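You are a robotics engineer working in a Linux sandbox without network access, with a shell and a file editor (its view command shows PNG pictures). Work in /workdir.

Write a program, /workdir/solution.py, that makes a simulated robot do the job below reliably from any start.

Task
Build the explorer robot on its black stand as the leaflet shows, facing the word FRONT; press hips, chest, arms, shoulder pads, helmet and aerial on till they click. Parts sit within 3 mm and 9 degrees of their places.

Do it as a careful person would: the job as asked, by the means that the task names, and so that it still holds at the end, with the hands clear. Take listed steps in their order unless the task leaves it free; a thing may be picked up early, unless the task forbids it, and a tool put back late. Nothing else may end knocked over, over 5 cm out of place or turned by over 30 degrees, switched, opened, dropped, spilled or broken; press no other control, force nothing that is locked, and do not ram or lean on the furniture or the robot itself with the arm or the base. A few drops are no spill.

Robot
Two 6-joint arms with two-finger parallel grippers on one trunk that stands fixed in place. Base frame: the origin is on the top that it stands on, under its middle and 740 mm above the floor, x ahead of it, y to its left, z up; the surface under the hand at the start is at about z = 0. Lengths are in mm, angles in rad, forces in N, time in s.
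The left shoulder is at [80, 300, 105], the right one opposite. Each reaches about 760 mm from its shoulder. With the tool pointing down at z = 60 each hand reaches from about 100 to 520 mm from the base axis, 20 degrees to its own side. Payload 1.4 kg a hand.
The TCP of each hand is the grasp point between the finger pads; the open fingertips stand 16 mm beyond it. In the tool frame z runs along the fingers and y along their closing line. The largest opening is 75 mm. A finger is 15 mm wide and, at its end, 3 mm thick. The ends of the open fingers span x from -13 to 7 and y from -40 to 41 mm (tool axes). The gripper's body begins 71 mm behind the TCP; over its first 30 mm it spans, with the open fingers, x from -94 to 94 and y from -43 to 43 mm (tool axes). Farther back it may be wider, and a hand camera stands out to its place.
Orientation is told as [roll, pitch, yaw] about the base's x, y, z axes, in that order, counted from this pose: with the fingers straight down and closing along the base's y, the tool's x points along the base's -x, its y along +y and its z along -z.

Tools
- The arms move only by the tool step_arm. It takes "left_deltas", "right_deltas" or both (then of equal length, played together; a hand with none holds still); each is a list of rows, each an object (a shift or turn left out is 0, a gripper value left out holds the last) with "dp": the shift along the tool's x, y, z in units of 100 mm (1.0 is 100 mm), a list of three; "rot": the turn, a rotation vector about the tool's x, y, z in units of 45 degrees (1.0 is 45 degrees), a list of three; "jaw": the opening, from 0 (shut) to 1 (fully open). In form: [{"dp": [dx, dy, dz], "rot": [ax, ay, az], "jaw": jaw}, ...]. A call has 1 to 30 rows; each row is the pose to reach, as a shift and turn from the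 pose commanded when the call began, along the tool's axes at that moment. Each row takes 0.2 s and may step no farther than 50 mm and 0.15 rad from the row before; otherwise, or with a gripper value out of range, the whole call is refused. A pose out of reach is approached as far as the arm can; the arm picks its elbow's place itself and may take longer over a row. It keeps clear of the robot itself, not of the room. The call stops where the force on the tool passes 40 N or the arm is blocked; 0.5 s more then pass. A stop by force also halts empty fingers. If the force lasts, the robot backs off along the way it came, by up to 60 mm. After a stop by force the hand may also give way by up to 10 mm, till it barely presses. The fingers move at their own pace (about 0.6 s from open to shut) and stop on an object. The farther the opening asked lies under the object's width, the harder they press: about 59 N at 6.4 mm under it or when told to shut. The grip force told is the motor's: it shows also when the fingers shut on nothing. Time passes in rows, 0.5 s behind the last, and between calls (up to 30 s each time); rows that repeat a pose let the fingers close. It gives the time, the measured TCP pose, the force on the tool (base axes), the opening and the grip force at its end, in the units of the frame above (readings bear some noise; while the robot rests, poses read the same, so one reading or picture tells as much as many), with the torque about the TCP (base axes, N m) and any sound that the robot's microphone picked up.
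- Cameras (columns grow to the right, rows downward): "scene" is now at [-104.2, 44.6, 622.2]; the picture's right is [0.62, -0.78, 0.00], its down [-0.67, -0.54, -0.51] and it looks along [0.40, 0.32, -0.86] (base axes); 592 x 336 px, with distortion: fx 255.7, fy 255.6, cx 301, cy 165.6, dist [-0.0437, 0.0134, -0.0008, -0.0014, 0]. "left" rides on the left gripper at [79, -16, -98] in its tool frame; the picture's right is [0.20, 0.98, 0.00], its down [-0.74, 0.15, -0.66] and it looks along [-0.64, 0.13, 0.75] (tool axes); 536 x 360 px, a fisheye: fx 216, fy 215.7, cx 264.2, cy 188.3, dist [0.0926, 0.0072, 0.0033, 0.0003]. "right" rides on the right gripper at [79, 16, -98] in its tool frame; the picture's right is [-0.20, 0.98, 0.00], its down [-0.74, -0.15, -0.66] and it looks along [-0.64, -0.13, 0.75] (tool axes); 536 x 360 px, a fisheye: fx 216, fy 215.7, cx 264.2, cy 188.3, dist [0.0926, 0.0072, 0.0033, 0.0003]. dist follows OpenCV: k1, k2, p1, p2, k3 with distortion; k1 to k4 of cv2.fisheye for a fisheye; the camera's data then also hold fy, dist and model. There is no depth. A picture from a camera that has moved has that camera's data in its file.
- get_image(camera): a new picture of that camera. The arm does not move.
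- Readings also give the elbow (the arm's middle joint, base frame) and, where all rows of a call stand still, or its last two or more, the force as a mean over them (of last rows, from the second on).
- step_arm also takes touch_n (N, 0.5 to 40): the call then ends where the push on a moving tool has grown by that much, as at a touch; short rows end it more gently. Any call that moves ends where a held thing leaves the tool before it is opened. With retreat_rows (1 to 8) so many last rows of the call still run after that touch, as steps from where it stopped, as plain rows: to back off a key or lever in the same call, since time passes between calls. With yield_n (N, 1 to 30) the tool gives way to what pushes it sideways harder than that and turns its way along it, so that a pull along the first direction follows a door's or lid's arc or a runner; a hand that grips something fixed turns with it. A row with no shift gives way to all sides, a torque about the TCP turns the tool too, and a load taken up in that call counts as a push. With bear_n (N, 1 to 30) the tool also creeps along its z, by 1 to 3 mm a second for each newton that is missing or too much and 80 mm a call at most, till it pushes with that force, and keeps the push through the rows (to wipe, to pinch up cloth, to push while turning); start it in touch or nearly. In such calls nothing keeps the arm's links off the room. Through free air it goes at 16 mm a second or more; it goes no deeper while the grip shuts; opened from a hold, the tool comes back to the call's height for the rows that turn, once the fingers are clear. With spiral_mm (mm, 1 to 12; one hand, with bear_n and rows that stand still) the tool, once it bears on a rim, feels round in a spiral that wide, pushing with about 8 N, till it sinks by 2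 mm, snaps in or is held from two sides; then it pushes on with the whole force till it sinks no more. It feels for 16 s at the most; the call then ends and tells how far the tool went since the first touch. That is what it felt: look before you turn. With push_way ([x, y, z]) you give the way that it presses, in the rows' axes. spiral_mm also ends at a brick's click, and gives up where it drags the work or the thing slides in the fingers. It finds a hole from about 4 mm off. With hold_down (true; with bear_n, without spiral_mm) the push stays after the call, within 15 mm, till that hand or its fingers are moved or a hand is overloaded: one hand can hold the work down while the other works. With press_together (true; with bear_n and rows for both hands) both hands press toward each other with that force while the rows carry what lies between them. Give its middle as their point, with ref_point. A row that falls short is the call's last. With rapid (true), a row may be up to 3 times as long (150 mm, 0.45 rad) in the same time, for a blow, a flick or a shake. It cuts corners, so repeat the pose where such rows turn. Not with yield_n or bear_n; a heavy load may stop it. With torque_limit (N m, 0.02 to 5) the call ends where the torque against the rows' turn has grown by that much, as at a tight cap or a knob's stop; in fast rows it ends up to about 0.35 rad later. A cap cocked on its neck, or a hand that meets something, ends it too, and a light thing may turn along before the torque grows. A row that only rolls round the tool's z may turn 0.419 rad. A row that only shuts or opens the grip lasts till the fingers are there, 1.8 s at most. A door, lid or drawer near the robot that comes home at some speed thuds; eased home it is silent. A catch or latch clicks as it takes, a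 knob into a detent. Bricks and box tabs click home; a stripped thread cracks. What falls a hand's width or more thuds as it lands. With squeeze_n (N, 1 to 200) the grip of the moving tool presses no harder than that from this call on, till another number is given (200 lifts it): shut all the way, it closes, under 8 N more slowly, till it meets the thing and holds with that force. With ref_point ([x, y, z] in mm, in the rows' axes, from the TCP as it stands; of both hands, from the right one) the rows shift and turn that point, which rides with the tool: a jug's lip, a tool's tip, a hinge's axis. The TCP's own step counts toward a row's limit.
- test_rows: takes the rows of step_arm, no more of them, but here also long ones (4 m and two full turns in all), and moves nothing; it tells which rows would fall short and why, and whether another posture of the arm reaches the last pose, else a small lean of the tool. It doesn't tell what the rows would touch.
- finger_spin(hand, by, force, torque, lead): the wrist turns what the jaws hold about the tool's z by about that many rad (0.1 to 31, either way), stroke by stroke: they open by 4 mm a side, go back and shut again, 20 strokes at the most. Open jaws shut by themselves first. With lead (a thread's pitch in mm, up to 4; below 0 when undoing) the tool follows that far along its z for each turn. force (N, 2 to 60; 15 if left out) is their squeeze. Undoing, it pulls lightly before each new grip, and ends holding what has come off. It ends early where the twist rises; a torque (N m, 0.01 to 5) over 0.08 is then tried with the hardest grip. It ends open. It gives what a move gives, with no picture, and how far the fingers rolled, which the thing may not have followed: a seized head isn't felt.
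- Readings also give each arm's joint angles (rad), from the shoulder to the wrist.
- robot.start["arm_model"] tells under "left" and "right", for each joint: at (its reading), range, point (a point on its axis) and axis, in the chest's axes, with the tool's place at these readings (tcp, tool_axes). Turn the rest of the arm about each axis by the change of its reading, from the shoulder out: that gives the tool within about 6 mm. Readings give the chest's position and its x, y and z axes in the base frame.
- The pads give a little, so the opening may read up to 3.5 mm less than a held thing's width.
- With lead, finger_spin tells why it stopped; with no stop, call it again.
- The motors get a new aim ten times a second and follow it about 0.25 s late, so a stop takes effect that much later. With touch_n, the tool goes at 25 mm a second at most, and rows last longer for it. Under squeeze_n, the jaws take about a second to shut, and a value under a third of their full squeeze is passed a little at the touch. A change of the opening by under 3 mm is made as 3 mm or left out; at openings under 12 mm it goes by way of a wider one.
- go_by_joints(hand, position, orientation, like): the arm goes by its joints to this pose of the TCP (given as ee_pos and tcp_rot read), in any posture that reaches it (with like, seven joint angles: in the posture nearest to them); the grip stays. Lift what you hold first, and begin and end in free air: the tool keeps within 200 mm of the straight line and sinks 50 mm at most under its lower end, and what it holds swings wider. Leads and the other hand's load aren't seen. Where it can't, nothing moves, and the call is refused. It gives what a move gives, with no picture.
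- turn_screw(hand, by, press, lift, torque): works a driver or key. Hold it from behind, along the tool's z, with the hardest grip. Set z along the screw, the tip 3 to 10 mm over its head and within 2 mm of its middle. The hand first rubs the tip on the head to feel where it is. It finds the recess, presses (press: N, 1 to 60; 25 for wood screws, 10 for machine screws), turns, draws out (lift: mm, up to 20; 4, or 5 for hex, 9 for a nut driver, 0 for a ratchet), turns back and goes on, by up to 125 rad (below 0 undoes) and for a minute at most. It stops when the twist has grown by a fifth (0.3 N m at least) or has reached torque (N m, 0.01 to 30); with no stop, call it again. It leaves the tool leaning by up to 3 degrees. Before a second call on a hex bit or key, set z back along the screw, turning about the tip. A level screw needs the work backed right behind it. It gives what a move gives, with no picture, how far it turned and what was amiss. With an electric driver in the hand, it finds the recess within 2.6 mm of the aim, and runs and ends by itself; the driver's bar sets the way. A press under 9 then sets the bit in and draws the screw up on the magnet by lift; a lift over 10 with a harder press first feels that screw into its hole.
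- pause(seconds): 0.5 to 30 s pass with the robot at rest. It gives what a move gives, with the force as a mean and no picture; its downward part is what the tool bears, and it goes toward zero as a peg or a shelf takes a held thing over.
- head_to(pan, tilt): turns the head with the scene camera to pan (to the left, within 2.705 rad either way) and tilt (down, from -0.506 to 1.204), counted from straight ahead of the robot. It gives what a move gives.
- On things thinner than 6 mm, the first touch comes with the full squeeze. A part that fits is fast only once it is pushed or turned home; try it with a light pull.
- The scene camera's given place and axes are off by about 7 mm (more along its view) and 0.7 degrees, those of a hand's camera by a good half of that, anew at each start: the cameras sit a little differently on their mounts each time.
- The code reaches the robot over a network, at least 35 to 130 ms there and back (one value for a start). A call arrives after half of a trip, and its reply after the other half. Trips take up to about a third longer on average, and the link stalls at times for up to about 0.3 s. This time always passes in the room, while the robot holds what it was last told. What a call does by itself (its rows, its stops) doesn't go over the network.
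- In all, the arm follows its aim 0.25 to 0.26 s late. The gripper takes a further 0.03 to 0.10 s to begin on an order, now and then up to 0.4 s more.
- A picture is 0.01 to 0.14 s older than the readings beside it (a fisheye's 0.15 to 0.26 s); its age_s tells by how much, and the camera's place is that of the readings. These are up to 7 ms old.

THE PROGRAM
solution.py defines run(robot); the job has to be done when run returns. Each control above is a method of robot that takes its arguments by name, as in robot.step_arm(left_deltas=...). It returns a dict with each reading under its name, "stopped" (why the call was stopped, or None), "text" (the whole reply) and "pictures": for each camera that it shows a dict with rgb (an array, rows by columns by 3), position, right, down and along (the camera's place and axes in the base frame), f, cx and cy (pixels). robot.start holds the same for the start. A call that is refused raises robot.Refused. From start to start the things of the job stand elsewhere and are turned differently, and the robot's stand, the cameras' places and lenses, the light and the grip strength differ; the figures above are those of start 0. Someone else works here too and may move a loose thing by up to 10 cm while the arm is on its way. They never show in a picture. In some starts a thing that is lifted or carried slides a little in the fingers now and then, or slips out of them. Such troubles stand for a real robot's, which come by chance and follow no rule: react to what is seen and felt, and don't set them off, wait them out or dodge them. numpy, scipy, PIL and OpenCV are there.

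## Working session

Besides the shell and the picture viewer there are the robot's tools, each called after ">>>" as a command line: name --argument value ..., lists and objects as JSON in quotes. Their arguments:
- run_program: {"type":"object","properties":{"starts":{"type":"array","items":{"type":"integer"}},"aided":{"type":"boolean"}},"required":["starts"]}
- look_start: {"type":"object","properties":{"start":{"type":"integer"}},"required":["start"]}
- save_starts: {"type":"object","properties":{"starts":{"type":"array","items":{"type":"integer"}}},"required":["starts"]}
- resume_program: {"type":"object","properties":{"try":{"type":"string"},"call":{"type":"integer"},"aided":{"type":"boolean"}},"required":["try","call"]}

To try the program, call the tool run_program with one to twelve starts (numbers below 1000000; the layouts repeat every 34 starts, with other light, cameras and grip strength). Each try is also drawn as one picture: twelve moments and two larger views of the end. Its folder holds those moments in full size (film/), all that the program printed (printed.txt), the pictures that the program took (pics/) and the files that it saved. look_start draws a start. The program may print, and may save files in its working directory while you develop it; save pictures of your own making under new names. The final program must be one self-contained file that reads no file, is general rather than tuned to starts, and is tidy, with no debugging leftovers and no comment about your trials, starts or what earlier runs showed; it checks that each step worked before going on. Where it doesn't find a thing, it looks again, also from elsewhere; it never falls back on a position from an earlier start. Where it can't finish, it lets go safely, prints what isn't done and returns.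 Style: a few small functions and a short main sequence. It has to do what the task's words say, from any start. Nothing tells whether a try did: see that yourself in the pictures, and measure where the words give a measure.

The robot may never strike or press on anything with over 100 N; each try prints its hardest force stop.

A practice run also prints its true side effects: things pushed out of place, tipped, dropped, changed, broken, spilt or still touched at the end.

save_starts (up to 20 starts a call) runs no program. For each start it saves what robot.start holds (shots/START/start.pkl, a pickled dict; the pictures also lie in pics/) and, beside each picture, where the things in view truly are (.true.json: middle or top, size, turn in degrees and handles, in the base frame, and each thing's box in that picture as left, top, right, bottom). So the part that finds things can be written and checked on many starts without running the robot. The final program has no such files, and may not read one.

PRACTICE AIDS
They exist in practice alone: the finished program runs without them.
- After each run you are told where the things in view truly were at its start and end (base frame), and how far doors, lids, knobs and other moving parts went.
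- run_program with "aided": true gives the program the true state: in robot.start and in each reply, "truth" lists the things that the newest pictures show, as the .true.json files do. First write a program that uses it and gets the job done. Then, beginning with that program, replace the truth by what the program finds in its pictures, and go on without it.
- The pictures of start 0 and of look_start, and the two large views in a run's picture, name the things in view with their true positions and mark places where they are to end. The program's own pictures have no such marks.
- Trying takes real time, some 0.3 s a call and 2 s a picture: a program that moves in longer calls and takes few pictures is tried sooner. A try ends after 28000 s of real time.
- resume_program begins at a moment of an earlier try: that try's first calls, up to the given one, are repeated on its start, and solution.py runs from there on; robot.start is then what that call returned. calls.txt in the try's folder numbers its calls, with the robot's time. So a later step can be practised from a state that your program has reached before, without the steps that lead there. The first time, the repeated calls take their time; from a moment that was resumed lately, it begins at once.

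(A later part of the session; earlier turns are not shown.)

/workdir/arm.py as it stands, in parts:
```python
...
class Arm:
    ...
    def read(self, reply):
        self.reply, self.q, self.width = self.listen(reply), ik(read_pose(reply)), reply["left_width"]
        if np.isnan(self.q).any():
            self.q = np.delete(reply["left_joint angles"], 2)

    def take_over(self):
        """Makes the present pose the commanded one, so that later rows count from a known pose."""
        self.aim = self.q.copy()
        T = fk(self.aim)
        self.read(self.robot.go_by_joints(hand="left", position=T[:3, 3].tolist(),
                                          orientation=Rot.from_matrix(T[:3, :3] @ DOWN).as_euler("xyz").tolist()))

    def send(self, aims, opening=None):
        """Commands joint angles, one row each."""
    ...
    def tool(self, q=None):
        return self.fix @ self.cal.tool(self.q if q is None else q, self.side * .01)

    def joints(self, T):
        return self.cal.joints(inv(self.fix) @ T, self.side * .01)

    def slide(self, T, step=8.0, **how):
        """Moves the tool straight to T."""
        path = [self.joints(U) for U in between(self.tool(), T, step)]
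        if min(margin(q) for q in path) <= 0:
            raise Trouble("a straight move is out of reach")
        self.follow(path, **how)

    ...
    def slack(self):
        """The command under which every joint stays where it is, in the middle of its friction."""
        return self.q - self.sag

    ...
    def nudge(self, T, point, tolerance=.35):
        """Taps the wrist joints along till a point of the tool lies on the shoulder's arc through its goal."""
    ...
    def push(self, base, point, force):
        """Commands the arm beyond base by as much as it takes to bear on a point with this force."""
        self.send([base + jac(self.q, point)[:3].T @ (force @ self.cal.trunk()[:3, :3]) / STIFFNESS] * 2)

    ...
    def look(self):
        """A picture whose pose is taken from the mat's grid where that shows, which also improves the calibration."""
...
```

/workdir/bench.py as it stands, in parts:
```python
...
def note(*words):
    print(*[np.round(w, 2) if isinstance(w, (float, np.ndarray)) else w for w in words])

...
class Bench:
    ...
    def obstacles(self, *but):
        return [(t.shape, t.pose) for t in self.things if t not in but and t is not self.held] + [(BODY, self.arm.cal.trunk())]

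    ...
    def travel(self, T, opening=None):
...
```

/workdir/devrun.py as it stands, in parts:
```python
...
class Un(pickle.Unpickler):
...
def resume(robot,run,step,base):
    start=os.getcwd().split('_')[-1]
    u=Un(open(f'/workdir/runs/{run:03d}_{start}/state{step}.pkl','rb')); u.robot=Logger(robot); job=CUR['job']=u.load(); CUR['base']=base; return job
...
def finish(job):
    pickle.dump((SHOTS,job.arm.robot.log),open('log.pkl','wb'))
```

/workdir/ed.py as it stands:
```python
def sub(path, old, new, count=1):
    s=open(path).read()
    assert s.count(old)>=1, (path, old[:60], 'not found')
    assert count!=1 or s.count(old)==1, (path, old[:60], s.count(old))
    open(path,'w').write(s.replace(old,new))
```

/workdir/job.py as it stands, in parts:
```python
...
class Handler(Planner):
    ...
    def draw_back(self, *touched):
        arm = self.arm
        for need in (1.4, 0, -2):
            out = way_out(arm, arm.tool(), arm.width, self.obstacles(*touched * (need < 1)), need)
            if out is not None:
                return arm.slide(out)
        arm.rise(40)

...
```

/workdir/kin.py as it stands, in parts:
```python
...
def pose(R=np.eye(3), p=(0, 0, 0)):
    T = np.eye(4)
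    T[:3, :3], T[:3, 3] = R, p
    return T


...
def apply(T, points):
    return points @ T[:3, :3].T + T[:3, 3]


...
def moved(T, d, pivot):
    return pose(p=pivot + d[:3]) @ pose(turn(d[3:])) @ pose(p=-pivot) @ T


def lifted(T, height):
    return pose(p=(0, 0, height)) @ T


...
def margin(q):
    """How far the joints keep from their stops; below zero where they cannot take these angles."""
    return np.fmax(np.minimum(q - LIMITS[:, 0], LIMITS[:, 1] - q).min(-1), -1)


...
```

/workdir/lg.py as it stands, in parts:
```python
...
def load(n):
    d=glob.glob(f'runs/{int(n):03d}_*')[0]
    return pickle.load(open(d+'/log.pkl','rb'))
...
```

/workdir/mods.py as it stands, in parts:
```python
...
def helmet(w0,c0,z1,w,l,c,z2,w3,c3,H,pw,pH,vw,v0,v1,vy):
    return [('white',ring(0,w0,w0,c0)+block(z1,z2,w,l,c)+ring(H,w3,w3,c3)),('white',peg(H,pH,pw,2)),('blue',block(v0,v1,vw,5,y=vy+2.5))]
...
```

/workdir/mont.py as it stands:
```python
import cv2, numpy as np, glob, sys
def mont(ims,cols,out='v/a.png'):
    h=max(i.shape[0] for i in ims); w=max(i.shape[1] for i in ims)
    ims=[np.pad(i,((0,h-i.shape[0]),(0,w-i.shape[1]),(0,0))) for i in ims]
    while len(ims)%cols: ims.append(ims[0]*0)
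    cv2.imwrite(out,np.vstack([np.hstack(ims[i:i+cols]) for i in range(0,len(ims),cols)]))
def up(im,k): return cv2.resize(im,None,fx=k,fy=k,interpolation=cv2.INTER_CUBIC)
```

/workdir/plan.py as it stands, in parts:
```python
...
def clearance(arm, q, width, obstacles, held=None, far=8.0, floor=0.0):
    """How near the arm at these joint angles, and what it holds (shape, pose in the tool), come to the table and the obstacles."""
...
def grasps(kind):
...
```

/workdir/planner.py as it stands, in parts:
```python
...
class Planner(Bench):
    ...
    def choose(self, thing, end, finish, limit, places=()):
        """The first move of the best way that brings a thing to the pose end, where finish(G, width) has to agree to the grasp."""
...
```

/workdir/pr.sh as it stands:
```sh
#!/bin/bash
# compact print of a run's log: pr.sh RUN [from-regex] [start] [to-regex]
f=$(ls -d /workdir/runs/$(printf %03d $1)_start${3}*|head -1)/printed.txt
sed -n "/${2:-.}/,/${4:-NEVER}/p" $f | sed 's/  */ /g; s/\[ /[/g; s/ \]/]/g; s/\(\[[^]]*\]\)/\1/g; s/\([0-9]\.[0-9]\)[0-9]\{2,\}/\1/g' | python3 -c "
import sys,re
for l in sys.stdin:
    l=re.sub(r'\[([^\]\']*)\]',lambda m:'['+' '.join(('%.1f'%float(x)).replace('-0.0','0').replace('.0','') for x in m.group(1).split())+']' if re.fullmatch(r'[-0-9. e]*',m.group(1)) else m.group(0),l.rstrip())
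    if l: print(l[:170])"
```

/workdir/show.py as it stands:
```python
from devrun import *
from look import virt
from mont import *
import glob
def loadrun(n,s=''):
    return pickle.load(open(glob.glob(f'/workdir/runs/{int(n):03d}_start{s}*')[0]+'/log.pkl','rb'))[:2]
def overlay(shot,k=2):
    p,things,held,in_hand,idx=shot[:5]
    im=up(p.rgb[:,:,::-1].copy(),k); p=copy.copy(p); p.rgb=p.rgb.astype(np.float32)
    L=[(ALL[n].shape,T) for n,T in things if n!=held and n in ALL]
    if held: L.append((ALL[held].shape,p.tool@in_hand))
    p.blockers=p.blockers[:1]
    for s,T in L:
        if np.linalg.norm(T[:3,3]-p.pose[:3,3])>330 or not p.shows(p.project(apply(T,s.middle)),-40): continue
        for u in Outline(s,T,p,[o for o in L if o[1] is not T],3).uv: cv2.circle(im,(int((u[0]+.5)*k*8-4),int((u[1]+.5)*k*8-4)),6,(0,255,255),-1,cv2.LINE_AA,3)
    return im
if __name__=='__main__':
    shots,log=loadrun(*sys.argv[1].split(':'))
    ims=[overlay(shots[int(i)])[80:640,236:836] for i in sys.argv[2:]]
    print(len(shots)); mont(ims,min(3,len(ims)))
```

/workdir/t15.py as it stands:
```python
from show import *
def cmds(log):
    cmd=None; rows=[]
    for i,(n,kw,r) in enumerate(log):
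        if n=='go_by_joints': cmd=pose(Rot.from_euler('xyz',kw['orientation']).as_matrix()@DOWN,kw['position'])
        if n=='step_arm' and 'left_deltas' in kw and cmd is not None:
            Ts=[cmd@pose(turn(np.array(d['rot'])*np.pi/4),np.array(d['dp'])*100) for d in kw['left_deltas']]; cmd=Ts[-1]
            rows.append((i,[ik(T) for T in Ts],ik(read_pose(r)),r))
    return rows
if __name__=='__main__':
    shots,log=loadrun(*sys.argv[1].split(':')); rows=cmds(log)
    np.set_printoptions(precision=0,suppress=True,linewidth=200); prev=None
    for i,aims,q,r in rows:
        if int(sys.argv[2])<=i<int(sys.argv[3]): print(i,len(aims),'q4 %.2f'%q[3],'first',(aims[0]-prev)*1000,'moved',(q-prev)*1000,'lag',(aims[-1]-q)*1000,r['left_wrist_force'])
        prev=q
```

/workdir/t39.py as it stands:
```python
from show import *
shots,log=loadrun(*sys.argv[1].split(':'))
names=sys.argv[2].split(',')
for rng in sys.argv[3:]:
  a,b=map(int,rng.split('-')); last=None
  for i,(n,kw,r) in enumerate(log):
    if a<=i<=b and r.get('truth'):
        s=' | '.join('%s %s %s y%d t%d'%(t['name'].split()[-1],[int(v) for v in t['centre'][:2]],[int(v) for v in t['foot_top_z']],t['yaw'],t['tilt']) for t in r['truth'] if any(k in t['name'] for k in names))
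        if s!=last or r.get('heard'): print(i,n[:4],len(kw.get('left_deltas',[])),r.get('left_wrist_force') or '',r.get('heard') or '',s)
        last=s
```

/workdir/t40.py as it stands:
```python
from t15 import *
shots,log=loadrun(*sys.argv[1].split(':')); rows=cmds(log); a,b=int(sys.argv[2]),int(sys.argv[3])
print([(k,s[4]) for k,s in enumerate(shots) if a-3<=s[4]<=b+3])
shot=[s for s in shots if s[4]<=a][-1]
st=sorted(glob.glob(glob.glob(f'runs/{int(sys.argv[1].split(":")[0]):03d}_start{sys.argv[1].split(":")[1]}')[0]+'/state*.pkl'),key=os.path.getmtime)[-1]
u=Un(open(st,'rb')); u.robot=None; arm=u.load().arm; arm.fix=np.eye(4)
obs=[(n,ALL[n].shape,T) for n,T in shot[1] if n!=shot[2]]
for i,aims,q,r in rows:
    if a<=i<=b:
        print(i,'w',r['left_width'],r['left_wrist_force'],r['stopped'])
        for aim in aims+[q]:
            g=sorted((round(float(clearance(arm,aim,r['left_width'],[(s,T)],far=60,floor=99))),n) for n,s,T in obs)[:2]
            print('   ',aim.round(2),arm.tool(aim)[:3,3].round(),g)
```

```bash
cd /workdir && ./pr.sh 26 '^down'; python3 t39.py 21:0 hip,chest,arm 308-311 479-484 | cut -c1-200
```

```text
down 20 [1 0 17] block [112, 162] t0 chest [149, 208] t0
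down 26 [1 0 20] block [112, 162] t0 chest [149, 208] t0
down 32 [3 1 24] snap block [112, 162] t0 chest [148, 207] t0
 rest [2 -2 2] block [112, 162] t0 chest [148, 207] t0
up 6 [1 0 -3] block [112, 162] t0 chest [148, 207] t0
up 9 [1 0 -6] block [112, 163] t0 chest [149, 207] t0
up 12 [-1 -1 -9] block [112, 163] t0 chest [149, 207] t0
up 15 [1 0 -11] block [113, 165] t1 chest [149, 210] t1
up 18 [0 0 -11] block [115, 169] t3 chest [151, 215] t3
up 22 [1 0 -12] block [123, 180] t6 chest [157, 227] t6
 rest [1 0 -1] block [113, 163] t1 chest [149, 208] t1
down 10 [4 2 6] block [113, 163] t1 chest [149, 208] t1
down 20 [2 0 14] block [112, 162] t0 chest [148, 207] t0
down 26 [2 1 19] block [112, 162] t0 chest [149, 207] t0
down 32 [2 1 23] block [112, 162] t0 chest [149, 207] t0
down 38 [2 1 27] block [112, 162] t0 chest [149, 207] t0
 rest [1 2 0] block [112, 162] t0 chest [149, 207] t0
side 4 [3 2 0] block [112, 162] t0 chest [149, 207] t0
side 7 [4 4 0] block [112, 163] t0 chest [149, 207] t0
side 10 [6 4 -2] block [113, 163] t0 chest [149, 207] t0
side 13 [6 4 0] block [113, 166] t2 chest [149, 210] t2
 rest [1 -1 0] block [113, 165] t2 chest [149, 210] t2
down 10 [3 0 7] block [113, 165] t2 chest [149, 210] t2
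down 20 [4 2 15] block [113, 163] t1 chest [149, 208] t1
down 26 [3 2 19] block [112, 162] t0 chest [148, 207] t0
down 32 [2 2 22] block [112, 162] t0 chest [148, 207] t0
down 38 [4 2 28] block [112, 162] t0 chest [148, 207] t0
 rest [0 0 0] block [112, 162] t0 chest [148, 207] t0
up 12 [0 0 -8] block [112, 163] t0 chest [149, 207] t0
up 18 [2 0 -12] block [115, 168] t3 chest [150, 214] t3
up 22 [0 -1 -11] block [120, 177] t5 chest [155, 223] t5
 rest [1 2 0] block [113, 163] t1 chest [148, 208] t1
side 4 [0 1 -3] block [113, 163] t0 chest [148, 208] t1
side 7 [-2 -1 -6] block [112, 163] t0 chest [148, 207] t0
side 10 [-2 -1 -6] block [112, 163] t0 chest [148, 207] t0
side 13 [-2 -1 -10] block [113, 165] t1 chest [149, 209] t2
 rest [3 4 -1] block [113, 166] t3 chest [149, 211] t3
down 42 [10 6 27] block [113, 166] t2 chest [149, 210] t2
 rest [3 4 0] block [113, 166] t2 chest [149, 210] t2
308 step 3 [1.1, -0.3, 12.8]  block [430, 249] [112, 162] y-135 t0 | chest [439, 239] [148, 207] y-136 t0 | arm [451, 298] [117, 193] y-134 t0 | arm [96, 132] [0, 75] y-163 t0
309 step 2 [1.8, 0.0, 17.6] snap, pop block [430, 249] [111, 162] y-135 t0 | chest [439, 240] [147, 206] y-136 t1 | arm [451, 298] [115, 191] y-134 t0 | arm [96, 132] [0, 75] y-163 t0
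310 step 3 [-0.1, -0.8, 2.9] snap block [430, 249] [112, 162] y-135 t0 | chest [439, 240] [148, 206] y-136 t0 | arm [451, 298] [116, 191] y-134 t0 | arm [96, 132] [0, 75] y-163 t0
311 step 2 [0.5, -1.4, 0.3]  block [430, 249] [112, 162] y-135 t0 | chest [439, 239] [148, 206] y-136 t0 | arm [451, 297] [116, 191] y-134 t0 | arm [96, 132] [0, 75] y-163 t0
479 step 2 [2.0, 0.3, 24.2]  block [430, 249] [112, 162] y-135 t0 | chest [439, 239] [148, 206] y-136 t0 | arm [451, 297] [116, 191] y-134 t0 | arm [381, 228] [116, 192] y-136 t1
480 step 2 [1.8, 0.9, 28.4]  block [430, 249] [112, 162] y-135 t0 | chest [439, 239] [148, 206] y-136 t0 | arm [451, 297] [116, 191] y-134 t0 | arm [381, 228] [116, 192] y-135 t1
481 step 2 [-0.2, -2.0, 34.8] snap, pop, snap block [428, 248] [111, 166] y-135 t4 | chest [436, 237] [146, 211] y-136 t4 | arm [449, 296] [119, 198] y-135 t4 | arm [379, 227] [112, 190] y-136 t4
482 step 6 [-0.9, -1.2, 3.6]  block [429, 248] [111, 166] y-135 t4 | chest [436, 237] [146, 211] y-136 t4 | arm [449, 296] [120, 198] y-135 t4 | arm [379, 227] [113, 191] y-136 t4
483 step 2 [-0.3, -0.9, 0.2]  block [430, 249] [114, 164] y-135 t0 | chest [440, 239] [150, 208] y-136 t0 | arm [451, 297] [118, 193] y-134 t0 | arm [381, 228] [118, 193] y-136 t0
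```

```bash
cd /workdir && sed -n '986,998p' runs/025_start2/calls.txt; python3 t39.py 25:2 hip 633-638 | cut -c1-100; python3 - <<'E'
from show import *
shots,log=loadrun(25,2)
for i in range(632,639): print(i,i+360,log[i][0],log[i][2].get('t'),log[i][2].get('left_width'),log[i][2].get('left_wrist_force'))
E
cat > solution.py <<'E'
import sys; sys.path.insert(0,'/workdir')
from devrun import *
def tell(job,tag):
    r=job.arm.reply
    print(tag,np.round(r['left_wrist_force'],0),'z %.1f'%r['left_ee_pos'][2],r['left_width'],r.get('heard') or '',' '.join('%s %s t%d'%(t['name'].split()[-1],[int(v) for v in t['foot_top_z']],t['tilt']) for t in r.get('truth',[]) if any(k in t['name'] for k in ('hip','chest','boot'))))
def run(robot):
    job=resume(robot,25,16,993); arm=job.arm; arm.read(robot.start); arm.opening=25; arm.take_over(); tell(job,'start')
    try:
        arm.send([arm.slack()]*2); tell(job,'slack'); arm.send([arm.slack()]*2); tell(job,'slack')
        base,point=arm.aim.copy(),np.zeros(3)
        for f in (3,6,9,12,15,18):
            arm.push(base,point,f*Z); tell(job,'up %d'%f)
        arm.send([base]*2); tell(job,'  rest')
    except Exception: traceback.print_exc(file=sys.stdout)
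    finish(job)
E
```

```text
986 1853.3 s step_arm
987 1854.3 s step_arm
988 1855.3 s step_arm
989 1856.3 s step_arm
990 1857.3 s step_arm
991 1858.3 s step_arm
992 1859.4 s step_arm
993 1860.4 s step_arm
994 1861.4 s step_arm
995 1863.2 s step_arm
996 1864.4 s step_arm
997 1866.7 s step_arm
998 1866.8 s get_image
633 step 2 [0.8, 0.9, 28.2]  block [429, 249] [112, 162] y-134 t0
636 step 2 [1.6, 0.4, 0.2]  block [429, 250] [112, 162] y-134 t0
632 992 step_arm 1859.4 31.3 [1.7, 0.9, 26.1]
633 993 step_arm 1860.4 31.3 [0.8, 0.9, 28.2]
634 994 step_arm 1861.4 31.3 [1.6, 0.5, 33.5]
635 995 step_arm 1863.2 31.3 [1.1, -0.8, 1.1]
636 996 step_arm 1864.4 40.2 [1.6, 0.4, 0.2]
637 997 step_arm 1866.7 40.2 [-1.4, -1.1, -2.1]
638 998 get_image None None None
```

>>> resume_program --try "025_start2" --call 995 --aided true

```text
start 2: the program ran to its end; ended at 1874 s after 10 calls; force stops 0; side effects: fig helmet is still touched; picture: runs/027_start2/film.png
truly, at the start (base frame, mm): purple boot middle [365.0, 445.0, 8.0], turned -113.0 degrees; white shin middle [377.0, 349.0, 22.0], turned -105.0 degrees; grey thigh middle [526.0, 301.0, 18.0], turned -154.0 degrees; purple boot middle [234.0, 302.0, 8.0], turned -146.0 degrees; white shin middle [325.0, 159.0, 22.0], turned -158.0 degrees; grey thigh middle [357.0, 84.0, 18.0], turned -154.0 degrees; black waist middle [533.0, 381.0, 8.0], turned -163.0 degrees; blue air tank middle [308.0, 47.0, 23.0], turned -150.0 degrees; blue air tank middle [296.0, 5.0, 23.0], turned -98.0 degrees; grey backpack middle [246.0, 71.0, 11.0], turned -136.0 degrees; flag middle [236.0, -78.0, 47.0], turned -135.0 degrees; yellow lantern middle [202.0, -21.0, 33.0], turned -135.0 degrees; white hip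 block middle [504.0, 495.0, 25.0], turned -108.0 degrees; purple chest middle [643.0, 371.0, 29.0], turned -141.0 degrees; white arm middle [549.0, 584.0, 38.0], turned -129.0 degrees; white arm middle [148.0, 234.0, 38.0], turned -119.0 degrees
truly, at the end (base frame, mm): purple boot middle [411.0, 238.0, 24.0], turned -134.0 degrees; white shin middle [445.0, 264.0, 54.0], turned -133.0 degrees; grey thigh middle [446.0, 263.0, 94.0], turned -133.0 degrees; purple boot middle [440.0, 269.0, 24.0], turned -133.0 degrees; white shin middle [416.0, 234.0, 54.0], turned -134.0 degrees; grey thigh middle [417.0, 233.0, 94.0], turned 136.0 degrees; black waist middle [439.0, 244.0, 154.0], turned -134.0 degrees; blue air tank middle [472.0, 236.0, 204.0], turned -136.0 degrees; blue air tank middle [448.0, 209.0, 204.0], turned -74.0 degrees; grey backpack middle [461.0, 222.0, 186.0], turned -133.0 degrees; flag middle [236.0, -78.0, 47.0], turned -135.0 degrees; yellow lantern middle [202.0, -21.0, 33.0], turned -135.0 degrees; white hip block middle [438.0, 246.0, 150.0], turned -134.0 degrees; purple chest middle [446.0, 237.0, 191.0], turned -135.0 degrees; white arm middle [458.0, 294.0, 168.0], turned -134.0 degrees; white arm middle [389.0, 224.0, 165.0], turned -134.0 degrees
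start [-0.  0.  0.] z 219.2 31.3  boot [16, 32] t0 boot [16, 32] t0 block [112, 162] t0 chest [148, 206] t0
slack [-1.  1. -0.] z 219.2 31.3  boot [16, 32] t0 boot [16, 32] t0 block [112, 162] t0 chest [148, 206] t0
slack [-1.  1. -1.] z 219.2 31.3  boot [16, 32] t0 boot [16, 32] t0 block [112, 162] t0 chest [148, 206] t0
up 3 [ 0.  1. -3.] z 219.6 31.3  boot [16, 32] t0 boot [16, 32] t0 block [112, 162] t0 chest [148, 206] t0
up 6 [ 0. -0. -3.] z 220.3 31.3  boot [16, 32] t0 boot [16, 32] t0 block [112, 162] t0 chest [148, 206] t0
up 9 [-1.  1. -3.] z 221.5 31.3  boot [16, 32] t0 boot [16, 32] t0 block [113, 163] t0 chest [149, 207] t0
up 12 [-3.  1. -5.] z 226.1 31.3  boot [16, 32] t0 boot [16, 32] t0 block [117, 168] t1 chest [153, 212] t1
up 15 [ 0.  0. -3.] z 236.7 31.3  boot [16, 32] t0 boot [16, 32] t0 block [126, 180] t3 chest [162, 226] t3
up 18 [ 0. -0. -4.] z 255.5 31.3  boot [16, 32] t0 boot [16, 32] t0 block [143, 203] t10 chest [177, 253] t10
  rest [-1.  0.  6.] z 232.4 31.3  boot [16, 32] t0 boot [16, 32] t0 block [124, 177] t3 chest [160, 223] t3
```

```bash
cd /workdir
cat > solution.py <<'E'
import sys; sys.path.insert(0,'/workdir')
from devrun import *
def tell(job,tag):
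    r=job.arm.reply
    print(tag,np.round(r['left_wrist_force'],0),'z %.1f'%r['left_ee_pos'][2],r.get('heard') or '',' '.join('%s %s %s y%d t%d'%(t['name'].split()[-1],[int(v) for v in t['centre'][:2]],[int(v) for v in t['foot_top_z']],t['yaw'],t['tilt']) for t in r.get('truth',[]) if any(k in t['name'] for k in ('hip',))))
def run(robot):
    job=resume(robot,25,16,995); arm=job.arm; arm.read(robot.start); arm.opening=25; arm.take_over()
    try:
        arm.send([arm.slack()]*2); tell(job,'slack')
        base,point=arm.aim.copy(),np.zeros(3); S=job.all(STAND)[0].pose; ex,ey=S[:3,0],S[:3,1]
        n=arm.snaps
        def seq(tag,forces):
            for f in forces:
                if arm.snaps>n: return
                arm.push(base,point,f); tell(job,tag+str(np.round(f@S[:3,:3])))
            arm.send([base]*2); tell(job,'  rest')
        seq('down',[-30*Z,-48*Z])
        seq('wiggle',[-30*Z+5*ex,-30*Z-5*ex,-30*Z+5*ey,-30*Z-5*ey])
        seq('lift',[9*Z,11*Z,-10*Z,-20*Z,-30*Z,-40*Z])
        seq('lift',[12*Z,14*Z,0*Z,-10*Z,-20*Z,-30*Z,-40*Z])
    except Exception: traceback.print_exc(file=sys.stdout)
    finish(job); print(' '*1500)
E
```

```text
(no output)
```

>>> resume_program --try "025_start2" --call 995 --aided true

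```text
start 2: the program ran to its end; ended at 1894 s after 25 calls; force stops 0; side effects: fig helmet is still touched; picture: runs/028_start2/film.png
truly, at the start (base frame, mm): purple boot middle [365.0, 445.0, 8.0], turned -113.0 degrees; white shin middle [377.0, 349.0, 22.0], turned -105.0 degrees; grey thigh middle [526.0, 301.0, 18.0], turned -154.0 degrees; purple boot middle [234.0, 302.0, 8.0], turned -146.0 degrees; white shin middle [325.0, 159.0, 22.0], turned -158.0 degrees; grey thigh middle [357.0, 84.0, 18.0], turned -154.0 degrees; black waist middle [533.0, 381.0, 8.0], turned -163.0 degrees; blue air tank middle [308.0, 47.0, 23.0], turned -150.0 degrees; blue air tank middle [296.0, 5.0, 23.0], turned -98.0 degrees; grey backpack middle [246.0, 71.0, 11.0], turned -136.0 degrees; flag middle [236.0, -78.0, 47.0], turned -135.0 degrees; yellow lantern middle [202.0, -21.0, 33.0], turned -135.0 degrees; white hip block middle [504.0, 495.0, 25.0], turned -108.0 degrees; purple chest middle [643.0, 371.0, 29.0], turned -141.0 degrees; white arm middle [549.0, 584.0, 38.0], turned -129.0 degrees; white arm middle [148.0, 234.0, 38.0], turned -119.0 degrees
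truly, at the end (base frame, mm): purple boot middle [411.0, 238.0, 24.0], turned -134.0 degrees; white shin middle [445.0, 264.0, 54.0], turned -133.0 degrees; grey thigh middle [446.0, 263.0, 94.0], turned -133.0 degrees; purple boot middle [440.0, 269.0, 24.0], turned -133.0 degrees; white shin middle [415.0, 234.0, 54.0], turned -134.0 degrees; grey thigh middle [417.0, 233.0, 94.0], turned 136.0 degrees; black waist middle [431.0, 248.0, 140.0], turned -134.0 degrees; blue air tank middle [465.0, 239.0, 189.0], turned -135.0 degrees; blue air tank middle [442.0, 212.0, 189.0], turned -73.0 degrees; grey backpack middle [453.0, 225.0, 171.0], turned -132.0 degrees; flag middle [236.0, -78.0, 47.0], turned -135.0 degrees; yellow lantern middle [202.0, -21.0, 33.0], turned -135.0 degrees; white hip block middle [429.0, 249.0, 137.0], turned -134.0 degrees; purple chest middle [439.0, 240.0, 177.0], turned -135.0 degrees; white arm middle [450.0, 298.0, 154.0], turned -133.0 degrees; white arm middle [380.0, 228.0, 154.0], turned -133.0 degrees
.   0. -10.] [0. 1. 8.] z 219.2  block [429, 249] [113, 164] y-134 t0
lift[ -0.   0. -20.] [ 0.  1. 17.] z 217.5  block [429, 249] [113, 163] y-134 t0
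lift[ -0.   0. -30.] [-0.  0. 22.] z 210.1  block [429, 249] [112, 162] y-134 t0
lift[ -0.   0. -40.] [ 1.  1. 30.] z 208.1  block [429, 249] [112, 162] y-134 t0
  rest [-1. -0.  2.] z 219.2  block [429, 249] [112, 162] y-134 t0
lift[ 0. -0. 12.] [-3.  2. -5.] z 228.1  block [430, 249] [119, 170] y-134 t1
lift[ 0. -0. 14.] [-3.  1. -5.] z 228.5  block [430, 249] [119, 170] y-134 t1
lift[0. 0. 0.] [ 0. -0. -2.] z 223.5  block [429, 250] [116, 166] y-134 t1
lift[ -0.   0. -10.] [-0. -1.  7.] z 219.4  block [429, 250] [113, 164] y-134 t0
lift[ -0.   0. -20.] [ 0.  0. 16.] z 217.3  block [429, 250] [113, 163] y-134 t0
lift[ -0.   0. -30.] [ 0. -0. 22.] z 209.4  block [429, 249] [112, 162] y-134 t0
lift[ -0.   0. -40.] [ 1.  0. 30.] z 208.2  block [429, 249] [112, 162] y-134 t0
  rest [0. 1. 1.] z 219.2  block [429, 249] [112, 162] y-134 t0
```

```bash
cd /workdir && ./pr.sh 28
```

```text
slack [-1 1 0] z 219.2 block [429, 249] [112, 162] y-134 t0
down[0 0 -30] [1 1 22] z 209.8 block [429, 249] [112, 162] y-134 t0
down[0 0 -48] [2 1 36] z 207.1 block [429, 249] [112, 162] y-134 t0
 rest [0 0 0] z 219.2 block [429, 249] [112, 162] y-134 t0
wiggle[5 0 -30] [4 2 23] z 210.8 block [429, 249] [112, 162] y-134 t0
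wiggle[-5 0 -30] [-2 -1 22] z 209.6 block [429, 250] [112, 162] y-134 t0
wiggle[0 5 -30] [-2 2 24] z 209.9 block [429, 249] [112, 162] y-134 t0
wiggle[0 -5 -30] [4 -3 22] z 211.0 block [429, 249] [112, 162] y-134 t0
 rest [-1 0 1] z 219.3 block [429, 249] [112, 162] y-134 t0
lift[0 0 9] [-2 1 -3] z 224.4 block [430, 249] [116, 166] y-134 t0
lift[0 0 11] [-3 0 -4] z 224.8 block [430, 249] [116, 166] y-134 t0
lift[0 0 -10] [0 1 8] z 219.2 block [429, 249] [113, 164] y-134 t0
lift[0 0 -20] [0 1 17] z 217.5 block [429, 249] [113, 163] y-134 t0
lift[0 0 -30] [0 0 22] z 210.1 block [429, 249] [112, 162] y-134 t0
lift[0 0 -40] [1 1 30] z 208.1 block [429, 249] [112, 162] y-134 t0
 rest [-1 0 2] z 219.2 block [429, 249] [112, 162] y-134 t0
lift[0 0 12] [-3 2 -5] z 228.1 block [430, 249] [119, 170] y-134 t1
lift[0 0 14] [-3 1 -5] z 228.5 block [430, 249] [119, 170] y-134 t1
lift[0 0 0] [0 0 -2] z 223.5 block [429, 250] [116, 166] y-134 t1
lift[0 0 -10] [0 -1 7] z 219.4 block [429, 250] [113, 164] y-134 t0
lift[0 0 -20] [0 0 16] z 217.3 block [429, 250] [113, 163] y-134 t0
lift[0 0 -30] [0 0 22] z 209.4 block [429, 249] [112, 162] y-134 t0
lift[0 0 -40] [1 0 30] z 208.2 block [429, 249] [112, 162] y-134 t0
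 rest [0 1 1] z 219.2 block [429, 249] [112, 162] y-134 t0
```

```bash
cd /workdir && python3 t39.py 21:2 hip,chest,arm 351-358 | cut -c1-190;  python3 t39.py 21:3 hip,chest,arm 356-360 | cut -c1-190; python3 t39.py 21:2 hip,thigh,stand 222-230 | cut -c1-190; python3 t39.py 25:2 hip,thigh,shin,boot 322-327 | cut -c1-290
```

```text
351 step 10 [1.0, 0.3, 0.3]  block [430, 249] [112, 162] y-135 t0 | chest [439, 239] [149, 207] y-136 t0 | arm [452, 298] [132, 209] y-134 t2 | arm [148, 234] [0, 75] y-119 t0
352 step 6 [-0.2, 0.0, 4.2]  block [430, 249] [112, 162] y-135 t0 | chest [439, 239] [149, 207] y-136 t0 | arm [452, 298] [118, 193] y-135 t1 | arm [148, 234] [0, 75] y-119 t0
353 step 3 [0.6, 1.4, 14.0]  block [430, 249] [112, 162] y-135 t0 | chest [439, 239] [148, 207] y-136 t0 | arm [452, 297] [117, 193] y-135 t1 | arm [148, 234] [0, 75] y-119 t0
354 step 2 [0.0, 0.8, 17.9] snap, pop block [430, 249] [111, 162] y-135 t1 | chest [440, 239] [147, 207] y-136 t1 | arm [452, 297] [115, 191] y-134 t1 | arm [148, 234] [0, 75] y-119 t0
355 step 3 [-0.9, 0.2, 0.5]  block [430, 249] [112, 163] y-135 t1 | chest [440, 240] [148, 207] y-136 t1 | arm [452, 297] [115, 191] y-134 t1 | arm [148, 234] [0, 75] y-119 t0
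356 step 2 [-0.8, 0.2, -0.9] snap block [430, 249] [112, 162] y-135 t0 | chest [439, 239] [148, 206] y-136 t0 | arm [451, 297] [116, 191] y-134 t0 | arm [148, 234] [0, 75] y-119 t0
356 step 5 [0.9, 1.2, 1.2]  block [430, 249] [112, 162] y-135 t0 | chest [439, 239] [149, 207] y-135 t0 | arm [451, 298] [118, 194] y-135 t1 | arm [77, 161] [0, 75] y-126 t0
357 step 3 [1.3, 0.0, 10.5]  block [430, 249] [112, 162] y-135 t0 | chest [439, 239] [148, 207] y-135 t0 | arm [452, 298] [118, 193] y-135 t0 | arm [77, 161] [0, 75] y-126 t0
358 step 2 [2.4, -0.3, 16.4] snap block [430, 249] [112, 162] y-135 t0 | chest [439, 239] [148, 207] y-135 t0 | arm [451, 298] [116, 192] y-135 t0 | arm [77, 161] [0, 75] y-126 t0
359 step 3 [0.0, -0.1, 1.5]  block [430, 249] [112, 162] y-135 t0 | chest [439, 239] [149, 207] y-135 t0 | arm [451, 298] [117, 192] y-135 t0 | arm [77, 161] [0, 75] y-126 t0
222 step 10 [-0.6, -0.4, 1.0]  thigh [446, 263] [76, 112] y-135 t0 | thigh [416, 232] [76, 112] y136 t0 | block [430, 249] [118, 169] y-135 t1
223 step 4 [1.1, -0.6, 2.0]  thigh [446, 263] [76, 112] y-135 t0 | thigh [416, 232] [76, 112] y136 t0 | block [430, 249] [114, 164] y-135 t1
224 step 3 [2.7, 0.7, 11.3]  thigh [446, 263] [76, 112] y-135 t0 | thigh [416, 232] [76, 112] y136 t0 | block [430, 249] [113, 164] y-135 t1
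225 step 2 [1.6, 0.0, 14.2]  thigh [446, 263] [76, 112] y-135 t0 | thigh [416, 232] [76, 112] y136 t0 | block [429, 249] [113, 164] y-135 t1
226 step 2 [1.2, 0.3, 19.7]  thigh [446, 263] [76, 112] y-135 t0 | thigh [416, 232] [76, 112] y136 t0 | block [429, 249] [113, 163] y-135 t1
227 step 2 [3.8, 0.0, 23.0] snap thigh [446, 263] [76, 112] y-135 t0 | thigh [416, 232] [76, 112] y136 t0 | block [430, 249] [112, 163] y-135 t1
229 step 2 [0.6, 0.0, 0.2]  thigh [446, 263] [76, 112] y-135 t0 | thigh [416, 232] [76, 112] y136 t0 | block [430, 249] [112, 162] y-135 t0
322 step 2 [-1.1, -1.5, 13.4]  boot [411, 238] [16, 32] y-134 t0 | shin [445, 264] [32, 76] y-134 t0 | thigh [446, 263] [76, 112] y-134 t0 | boot [440, 269] [16, 32] y-133 t0 | shin [416, 234] [32, 76] y-134 t0 | thigh [417, 233] [76, 112] y136 t0 | block [430, 249] [112, 162] y-134 t0
324 step 2 [-1.7, -1.2, 17.3] snap, pop boot [411, 238] [16, 32] y-134 t0 | shin [445, 264] [32, 76] y-134 t0 | thigh [446, 263] [76, 112] y-134 t0 | boot [440, 269] [16, 32] y-133 t0 | shin [416, 234] [32, 76] y-134 t0 | thigh [417, 233] [76, 112] y136 t0 | block [429, 249] [111, 163] y-1
325 step 4 [-0.4, 0.1, 1.9]  boot [411, 238] [16, 32] y-134 t0 | shin [445, 264] [32, 76] y-134 t0 | thigh [446, 263] [76, 112] y-134 t0 | boot [440, 269] [16, 32] y-133 t0 | shin [416, 234] [32, 76] y-134 t0 | thigh [417, 233] [76, 112] y136 t0 | block [430, 249] [112, 163] y-134 t1
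326 step 2 [-0.6, 0.5, -0.1]  boot [411, 238] [16, 32] y-134 t0 | shin [445, 264] [32, 76] y-134 t0 | thigh [446, 263] [76, 112] y-134 t0 | boot [440, 269] [16, 32] y-133 t0 | shin [416, 234] [32, 76] y-134 t0 | thigh [417, 233] [76, 112] y136 t0 | block [430, 249] [112, 162] y-134 t0
```

```bash
cd /workdir && cat > t41.py <<'E'
from devrun import *
for st in (10,11,17):
  u=Un(open(f'runs/025_start2/state{st}.pkl','rb')); u.robot=None; job=u.load(); job.arm.shunned=[]
  hips=job.built[6]
  for grips in ([((0,-1.8,10),Y,31.6,0)],[((0,-15.5,10),X,15.6,0)],[((22,0,10),Y,28,0)],[((0,-8,6),X,68,0)]):
    HIPS.grips=grips; grasps.cache_clear()
    p=job.choose(hips,hips.pose,lambda G,w:(0,0),60)
    print(st,grips[0],p and (round(p.cost,1),p.first[:3,3].round(),p.first[:3,2].round(2),p.opening))
E
python3 t41.py
```

```text
10 ((0, -1.8, 10), array([0., 1., 0.]), 31.6, 0) (np.float32(19.7), array([12., -2., 13.]), array([-0.97,  0.  , -0.24]), 41.6)
10 ((0, -15.5, 10), array([1., 0., 0.]), 15.6, 0) None
10 ((22, 0, 10), array([0., 1., 0.]), 28, 0) (np.float32(3.3), array([28.,  0., 17.]), array([-0.79,  0.  , -0.62]), 54)
10 ((0, -8, 6), array([1., 0., 0.]), 68, 0) None
11 ((0, -1.8, 10), array([0., 1., 0.]), 31.6, 0) None
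11 ((0, -15.5, 10), array([1., 0., 0.]), 15.6, 0) None
11 ((22, 0, 10), array([0., 1., 0.]), 28, 0) None
11 ((0, -8, 6), array([1., 0., 0.]), 68, 0) None
17 ((0, -1.8, 10), array([0., 1., 0.]), 31.6, 0) None
17 ((0, -15.5, 10), array([1., 0., 0.]), 15.6, 0) None
17 ((22, 0, 10), array([0., 1., 0.]), 28, 0) None
17 ((0, -8, 6), array([1., 0., 0.]), 68, 0) None
```

```bash
cd /workdir && cat > t42.py <<'E'
from devrun import *
u=Un(open(f'runs/025_start2/state17.pkl','rb')); u.robot=None; job=u.load(); arm=job.arm; arm.shunned=[]
hips=job.built[6]; H=hips.pose; obs=job.obstacles(hips); best=[]
for p in ([0,-16,16.5],[24,-8,20],[24,8,20],[-24,-8,20],[31,-8,12],[31,8,12],[24,0,20]):
  for yaw in range(60,260,10):
    for lean in range(35,80,5):
      for tw in (-90,-45,0,45,90):
        R=H[:3,:3]@tool(yaw,lean)@rz(np.radians(tw)); T=pose(R,apply(H,np.array(p,float))+2*Z-R@[1,0,13])
        q=arm.joints(T)
        if margin(q)>.06:
            g=clearance(arm,q,0,obs,far=9)
            if g>2: best.append((round(float(g),1),p,yaw,lean,tw))
best.sort(reverse=True); print(len(best)); print(*best[:12],sep='\n')
E
python3 t42.py
cat > solution.py <<'E'
import sys; sys.path.insert(0,'/workdir')
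from devrun import *
def tell(job,tag):
    r=job.arm.reply
    print(tag,np.round(r['left_wrist_force'],0),'z %.1f'%r['left_ee_pos'][2],r.get('heard') or '',' '.join('%s %s %s y%d t%d'%(t['name'].split()[-1],[int(v) for v in t['centre'][:2]],[int(v) for v in t['foot_top_z']],t['yaw'],t['tilt']) for t in r.get('truth',[]) if any(k in t['name'] for k in ('hip',))))
def run(robot):
    job=resume(robot,25,16,995); arm=job.arm; arm.read(robot.start); arm.opening=25; arm.take_over()
    try:
        arm.send([arm.slack()]*2); tell(job,'slack')
        base,point=arm.aim.copy(),np.zeros(3); T0=arm.tool()
        for a in (.08,-.08):
            b=base+arm.joints(moved(T0,np.r_[0,0,0,0,0,a],T0[:3,3]))-arm.joints(T0)
            arm.push(b,point,-28*Z); tell(job,'twist')
        arm.send([base]*2)
        for h in (10,13,16):
            arm.slide(lifted(T0,h+3),3); tell(job,'lift %d'%h)
            arm.slide(T0,3); tell(job,'back')
            arm.push(base,point,-20*Z); tell(job,'  20'); arm.push(base,point,-34*Z); tell(job,'  34'); arm.send([base]*2)
    except Exception: traceback.print_exc(file=sys.stdout)
    finish(job)
E
```

```text
99
(5.1, [31, -8, 12], 120, 35, -90)
(4.7, [31, -8, 12], 110, 45, -90)
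(4.3, [31, -8, 12], 120, 40, -90)
(4.0, [31, -8, 12], 110, 40, -90)
(3.9, [31, -8, 12], 120, 45, -90)
(3.9, [31, -8, 12], 90, 60, 45)
(3.8, [31, -8, 12], 90, 75, -90)
(3.8, [31, -8, 12], 90, 65, 45)
(3.7, [31, -8, 12], 130, 35, -90)
(3.7, [31, -8, 12], 110, 50, -90)
(3.7, [31, -8, 12], 80, 50, 45)
(3.6, [31, -8, 12], 90, 75, 0)
```

>>> resume_program --try "025_start2" --call 995 --aided true

```text
start 2: the program ran to its end; ended at 1894 s after 20 calls; force stops 0; side effects: fig helmet is still touched; picture: runs/029_start2/film.png
truly, at the start (base frame, mm): purple boot middle [365.0, 445.0, 8.0], turned -113.0 degrees; white shin middle [377.0, 349.0, 22.0], turned -105.0 degrees; grey thigh middle [526.0, 301.0, 18.0], turned -154.0 degrees; purple boot middle [234.0, 302.0, 8.0], turned -146.0 degrees; white shin middle [325.0, 159.0, 22.0], turned -158.0 degrees; grey thigh middle [357.0, 84.0, 18.0], turned -154.0 degrees; black waist middle [533.0, 381.0, 8.0], turned -163.0 degrees; blue air tank middle [308.0, 47.0, 23.0], turned -150.0 degrees; blue air tank middle [296.0, 5.0, 23.0], turned -98.0 degrees; grey backpack middle [246.0, 71.0, 11.0], turned -136.0 degrees; flag middle [236.0, -78.0, 47.0], turned -135.0 degrees; yellow lantern middle [202.0, -21.0, 33.0], turned -135.0 degrees; white hip block middle [504.0, 495.0, 25.0], turned -108.0 degrees; purple chest middle [643.0, 371.0, 29.0], turned -141.0 degrees; white arm middle [549.0, 584.0, 38.0], turned -129.0 degrees; white arm middle [148.0, 234.0, 38.0], turned -119.0 degrees
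truly, at the end (base frame, mm): purple boot middle [411.0, 238.0, 24.0], turned -134.0 degrees; white shin middle [445.0, 264.0, 54.0], turned -133.0 degrees; grey thigh middle [446.0, 263.0, 94.0], turned -133.0 degrees; purple boot middle [440.0, 269.0, 24.0], turned -133.0 degrees; white shin middle [415.0, 234.0, 54.0], turned -134.0 degrees; grey thigh middle [417.0, 233.0, 94.0], turned 136.0 degrees; black waist middle [425.0, 250.0, 152.0], turned -133.0 degrees; blue air tank middle [459.0, 241.0, 202.0], turned -135.0 degrees; blue air tank middle [436.0, 214.0, 202.0], turned -73.0 degrees; grey backpack middle [448.0, 227.0, 184.0], turned -132.0 degrees; flag middle [236.0, -78.0, 47.0], turned -135.0 degrees; yellow lantern middle [202.0, -21.0, 33.0], turned -135.0 degrees; white hip block middle [424.0, 251.0, 149.0], turned -133.0 degrees; purple chest middle [433.0, 242.0, 190.0], turned -134.0 degrees; white arm middle [444.0, 300.0, 166.0], turned -133.0 degrees; white arm middle [375.0, 229.0, 166.0], turned -133.0 degrees
slack [-1.  1. -0.] z 219.2  block [429, 249] [112, 162] y-134 t0
twist [ 1.  2. 23.] z 213.1  block [429, 249] [112, 162] y-133 t0
twist [ 0. -1. 20.] z 210.5  block [430, 249] [111, 162] y-135 t0
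lift 10 [-1. -1. -4.] z 226.3  block [430, 250] [118, 169] y-134 t1
back [2. 1. 3.] z 221.0  block [429, 250] [114, 164] y-134 t0
  20 [ 1. -0. 16.] z 217.5  block [429, 250] [113, 163] y-134 t0
  34 [ 0.  1. 26.] z 208.8  block [429, 249] [112, 162] y-134 t0
lift 13 [-1. -0. -3.] z 229.3  block [429, 249] [122, 172] y-134 t1
back [1. 1. 2.] z 221.2  block [429, 249] [114, 164] y-134 t0
  20 [ 0.  0. 16.] z 217.4  block [429, 249] [113, 163] y-134 t0
  34 [ 1. -0. 25.] z 209.2  block [429, 249] [112, 162] y-134 t0
lift 16 [-2.  0. -4.] z 232.2  block [425, 251] [124, 176] y-133 t1
back [-0.  2.  7.] z 231.7  block [424, 251] [124, 175] y-133 t1
  20 [-1.  2. 21.] z 225.2  block [424, 251] [124, 175] y-133 t1
  34 [-1.  2. 29.] z 221.0  block [424, 251] [124, 175] y-133 t1
```

```bash
cd /workdir && cat > solution.py <<'E'
import sys; sys.path.insert(0,'/workdir')
from devrun import *
def tell(job,tag):
    r=job.arm.reply
    print(tag,np.round(r['left_wrist_force'],0),'z %.1f'%r['left_ee_pos'][2],r.get('heard') or '',' '.join('%s %s %s y%d t%d'%(t['name'].split()[-1],[int(v) for v in t['centre'][:2]],[int(v) for v in t['foot_top_z']],t['yaw'],t['tilt']) for t in r.get('truth',[]) if any(k in t['name'] for k in ('hip',))))
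def run(robot):
    job=resume(robot,25,17,995); arm=job.arm; arm.read(robot.start); arm.opening=25; arm.take_over()
    try:
        arm.jaw(42); job.draw_back(job.built[16]); tell(job,'free')
        H=job.built[6].pose; R=H[:3,:3]@tool(120,40)@rz(-np.pi/2); tip=np.array([1,0,13.])
        T=pose(R,apply(H,np.array([30.,-8,13]))+3*Z-R@tip)
        before=pose(p=-45*T[:3,2])@T
        job.travel(before,0); job.look(); arm.slide(T,4); job.look(); arm.nudge(T,tip,.6); note('at',apply(inv(H)@arm.tool(),tip)); tell(job,'at')
        arm.slide(lifted(T,-5),3); base=arm.aim.copy(); job.look(); note('at',apply(inv(H)@arm.tool(),tip))
        for f in (12,20,28,36,44):
            arm.push(base,tip,-f*Z); tell(job,'down %d'%f)
        arm.send([base]*2); tell(job,'rest')
    except Exception: traceback.print_exc(file=sys.stdout)
    finish(job)
E
```

```text
(no output)
```

>>> resume_program --try "025_start2" --call 995 --aided true

```text
start 2: the program ran to its end; ended at 1897 s after 19 calls; force stops 0; side effects: fig hips is still touched; picture: runs/030_start2/film.png
truly, at the start (base frame, mm): purple boot middle [365.0, 445.0, 8.0], turned -113.0 degrees; white shin middle [377.0, 349.0, 22.0], turned -105.0 degrees; grey thigh middle [526.0, 301.0, 18.0], turned -154.0 degrees; purple boot middle [234.0, 302.0, 8.0], turned -146.0 degrees; white shin middle [325.0, 159.0, 22.0], turned -158.0 degrees; grey thigh middle [357.0, 84.0, 18.0], turned -154.0 degrees; black waist middle [533.0, 381.0, 8.0], turned -163.0 degrees; blue air tank middle [308.0, 47.0, 23.0], turned -150.0 degrees; blue air tank middle [296.0, 5.0, 23.0], turned -98.0 degrees; grey backpack middle [246.0, 71.0, 11.0], turned -136.0 degrees; flag middle [236.0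, -78.0, 47.0], turned -135.0 degrees; yellow lantern middle [202.0, -21.0, 33.0], turned -135.0 degrees; white hip block middle [504.0, 495.0, 25.0], turned -108.0 degrees; purple chest middle [643.0, 371.0, 29.0], turned -141.0 degrees; white arm middle [549.0, 584.0, 38.0], turned -129.0 degrees; white arm middle [148.0, 234.0, 38.0], turned -119.0 degrees
truly, at the end (base frame, mm): purple boot middle [411.0, 238.0, 24.0], turned -134.0 degrees; white shin middle [445.0, 264.0, 54.0], turned -134.0 degrees; purple boot middle [440.0, 269.0, 24.0], turned -133.0 degrees; white shin middle [416.0, 234.0, 54.0], turned -134.0 degrees; black waist middle [431.0, 248.0, 140.0], turned -134.0 degrees; blue air tank middle [466.0, 239.0, 190.0], turned -135.0 degrees; blue air tank middle [442.0, 212.0, 190.0], turned -73.0 degrees; grey backpack middle [454.0, 225.0, 172.0], turned -132.0 degrees; flag middle [236.0, -78.0, 47.0], turned -135.0 degrees; yellow lantern middle [202.0, -21.0, 33.0], turned -135.0 degrees; white hip block middle [430.0, 249.0, 137.0], turned -134.0 degrees; purple chest middle [439.0, 240.0, 178.0], turned -135.0 degrees; white arm middle [381.0, 228.0, 154.0], turned -133.0 degrees; orange shoulder pad middle [404.0, 220.0, 200.0], turned 46.0 degrees; orange shoulder pad middle [459.0, 276.0, 200.0], turned 45.0 degrees; white helmet middle [430.0, 249.0, 214.0], turned -136.0 degrees
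free [-2.  0. -2.] z 253.2  block [429, 249] [112, 162] y-134 t0
at [31.08 -8.49 23.66]
at [-0. -0. -0.] z 147.4  block [430, 249] [112, 162] y-134 t0
at [27.43 -3.84 21.43]
down 12 [-2.  0. 15.] z 139.8  block [430, 249] [112, 162] y-134 t0
Traceback (most recent call last):
  File "solution.py", line 16, in run
    arm.push(base,tip,-f*Z); tell(job,'down %d'%f)
    ~~~~~~~~^^^^^^^^^^^^^^^
  File "/workdir/arm.py", line 152, in push
    self.send([base + jac(self.q, point)[:3].T @ (force @ self.cal.trunk()[:3, :3]) / STIFFNESS] * 2)
    ~~~~~~~~~^^^^^^^^^^^^^^^^^^^^^^^^^^^^^^^^^^^^^^^^^^^^^^^^^^^^^^^^^^^^^^^^^^^^^^^^^^^^^^^^^^^^^^^^
  File "/workdir/arm.py", line 80, in send
    raise Trouble(why)
arm.Trouble: stopped in row 3 (left hand): the arm was blocked; the commanded pose is now the measured one
```

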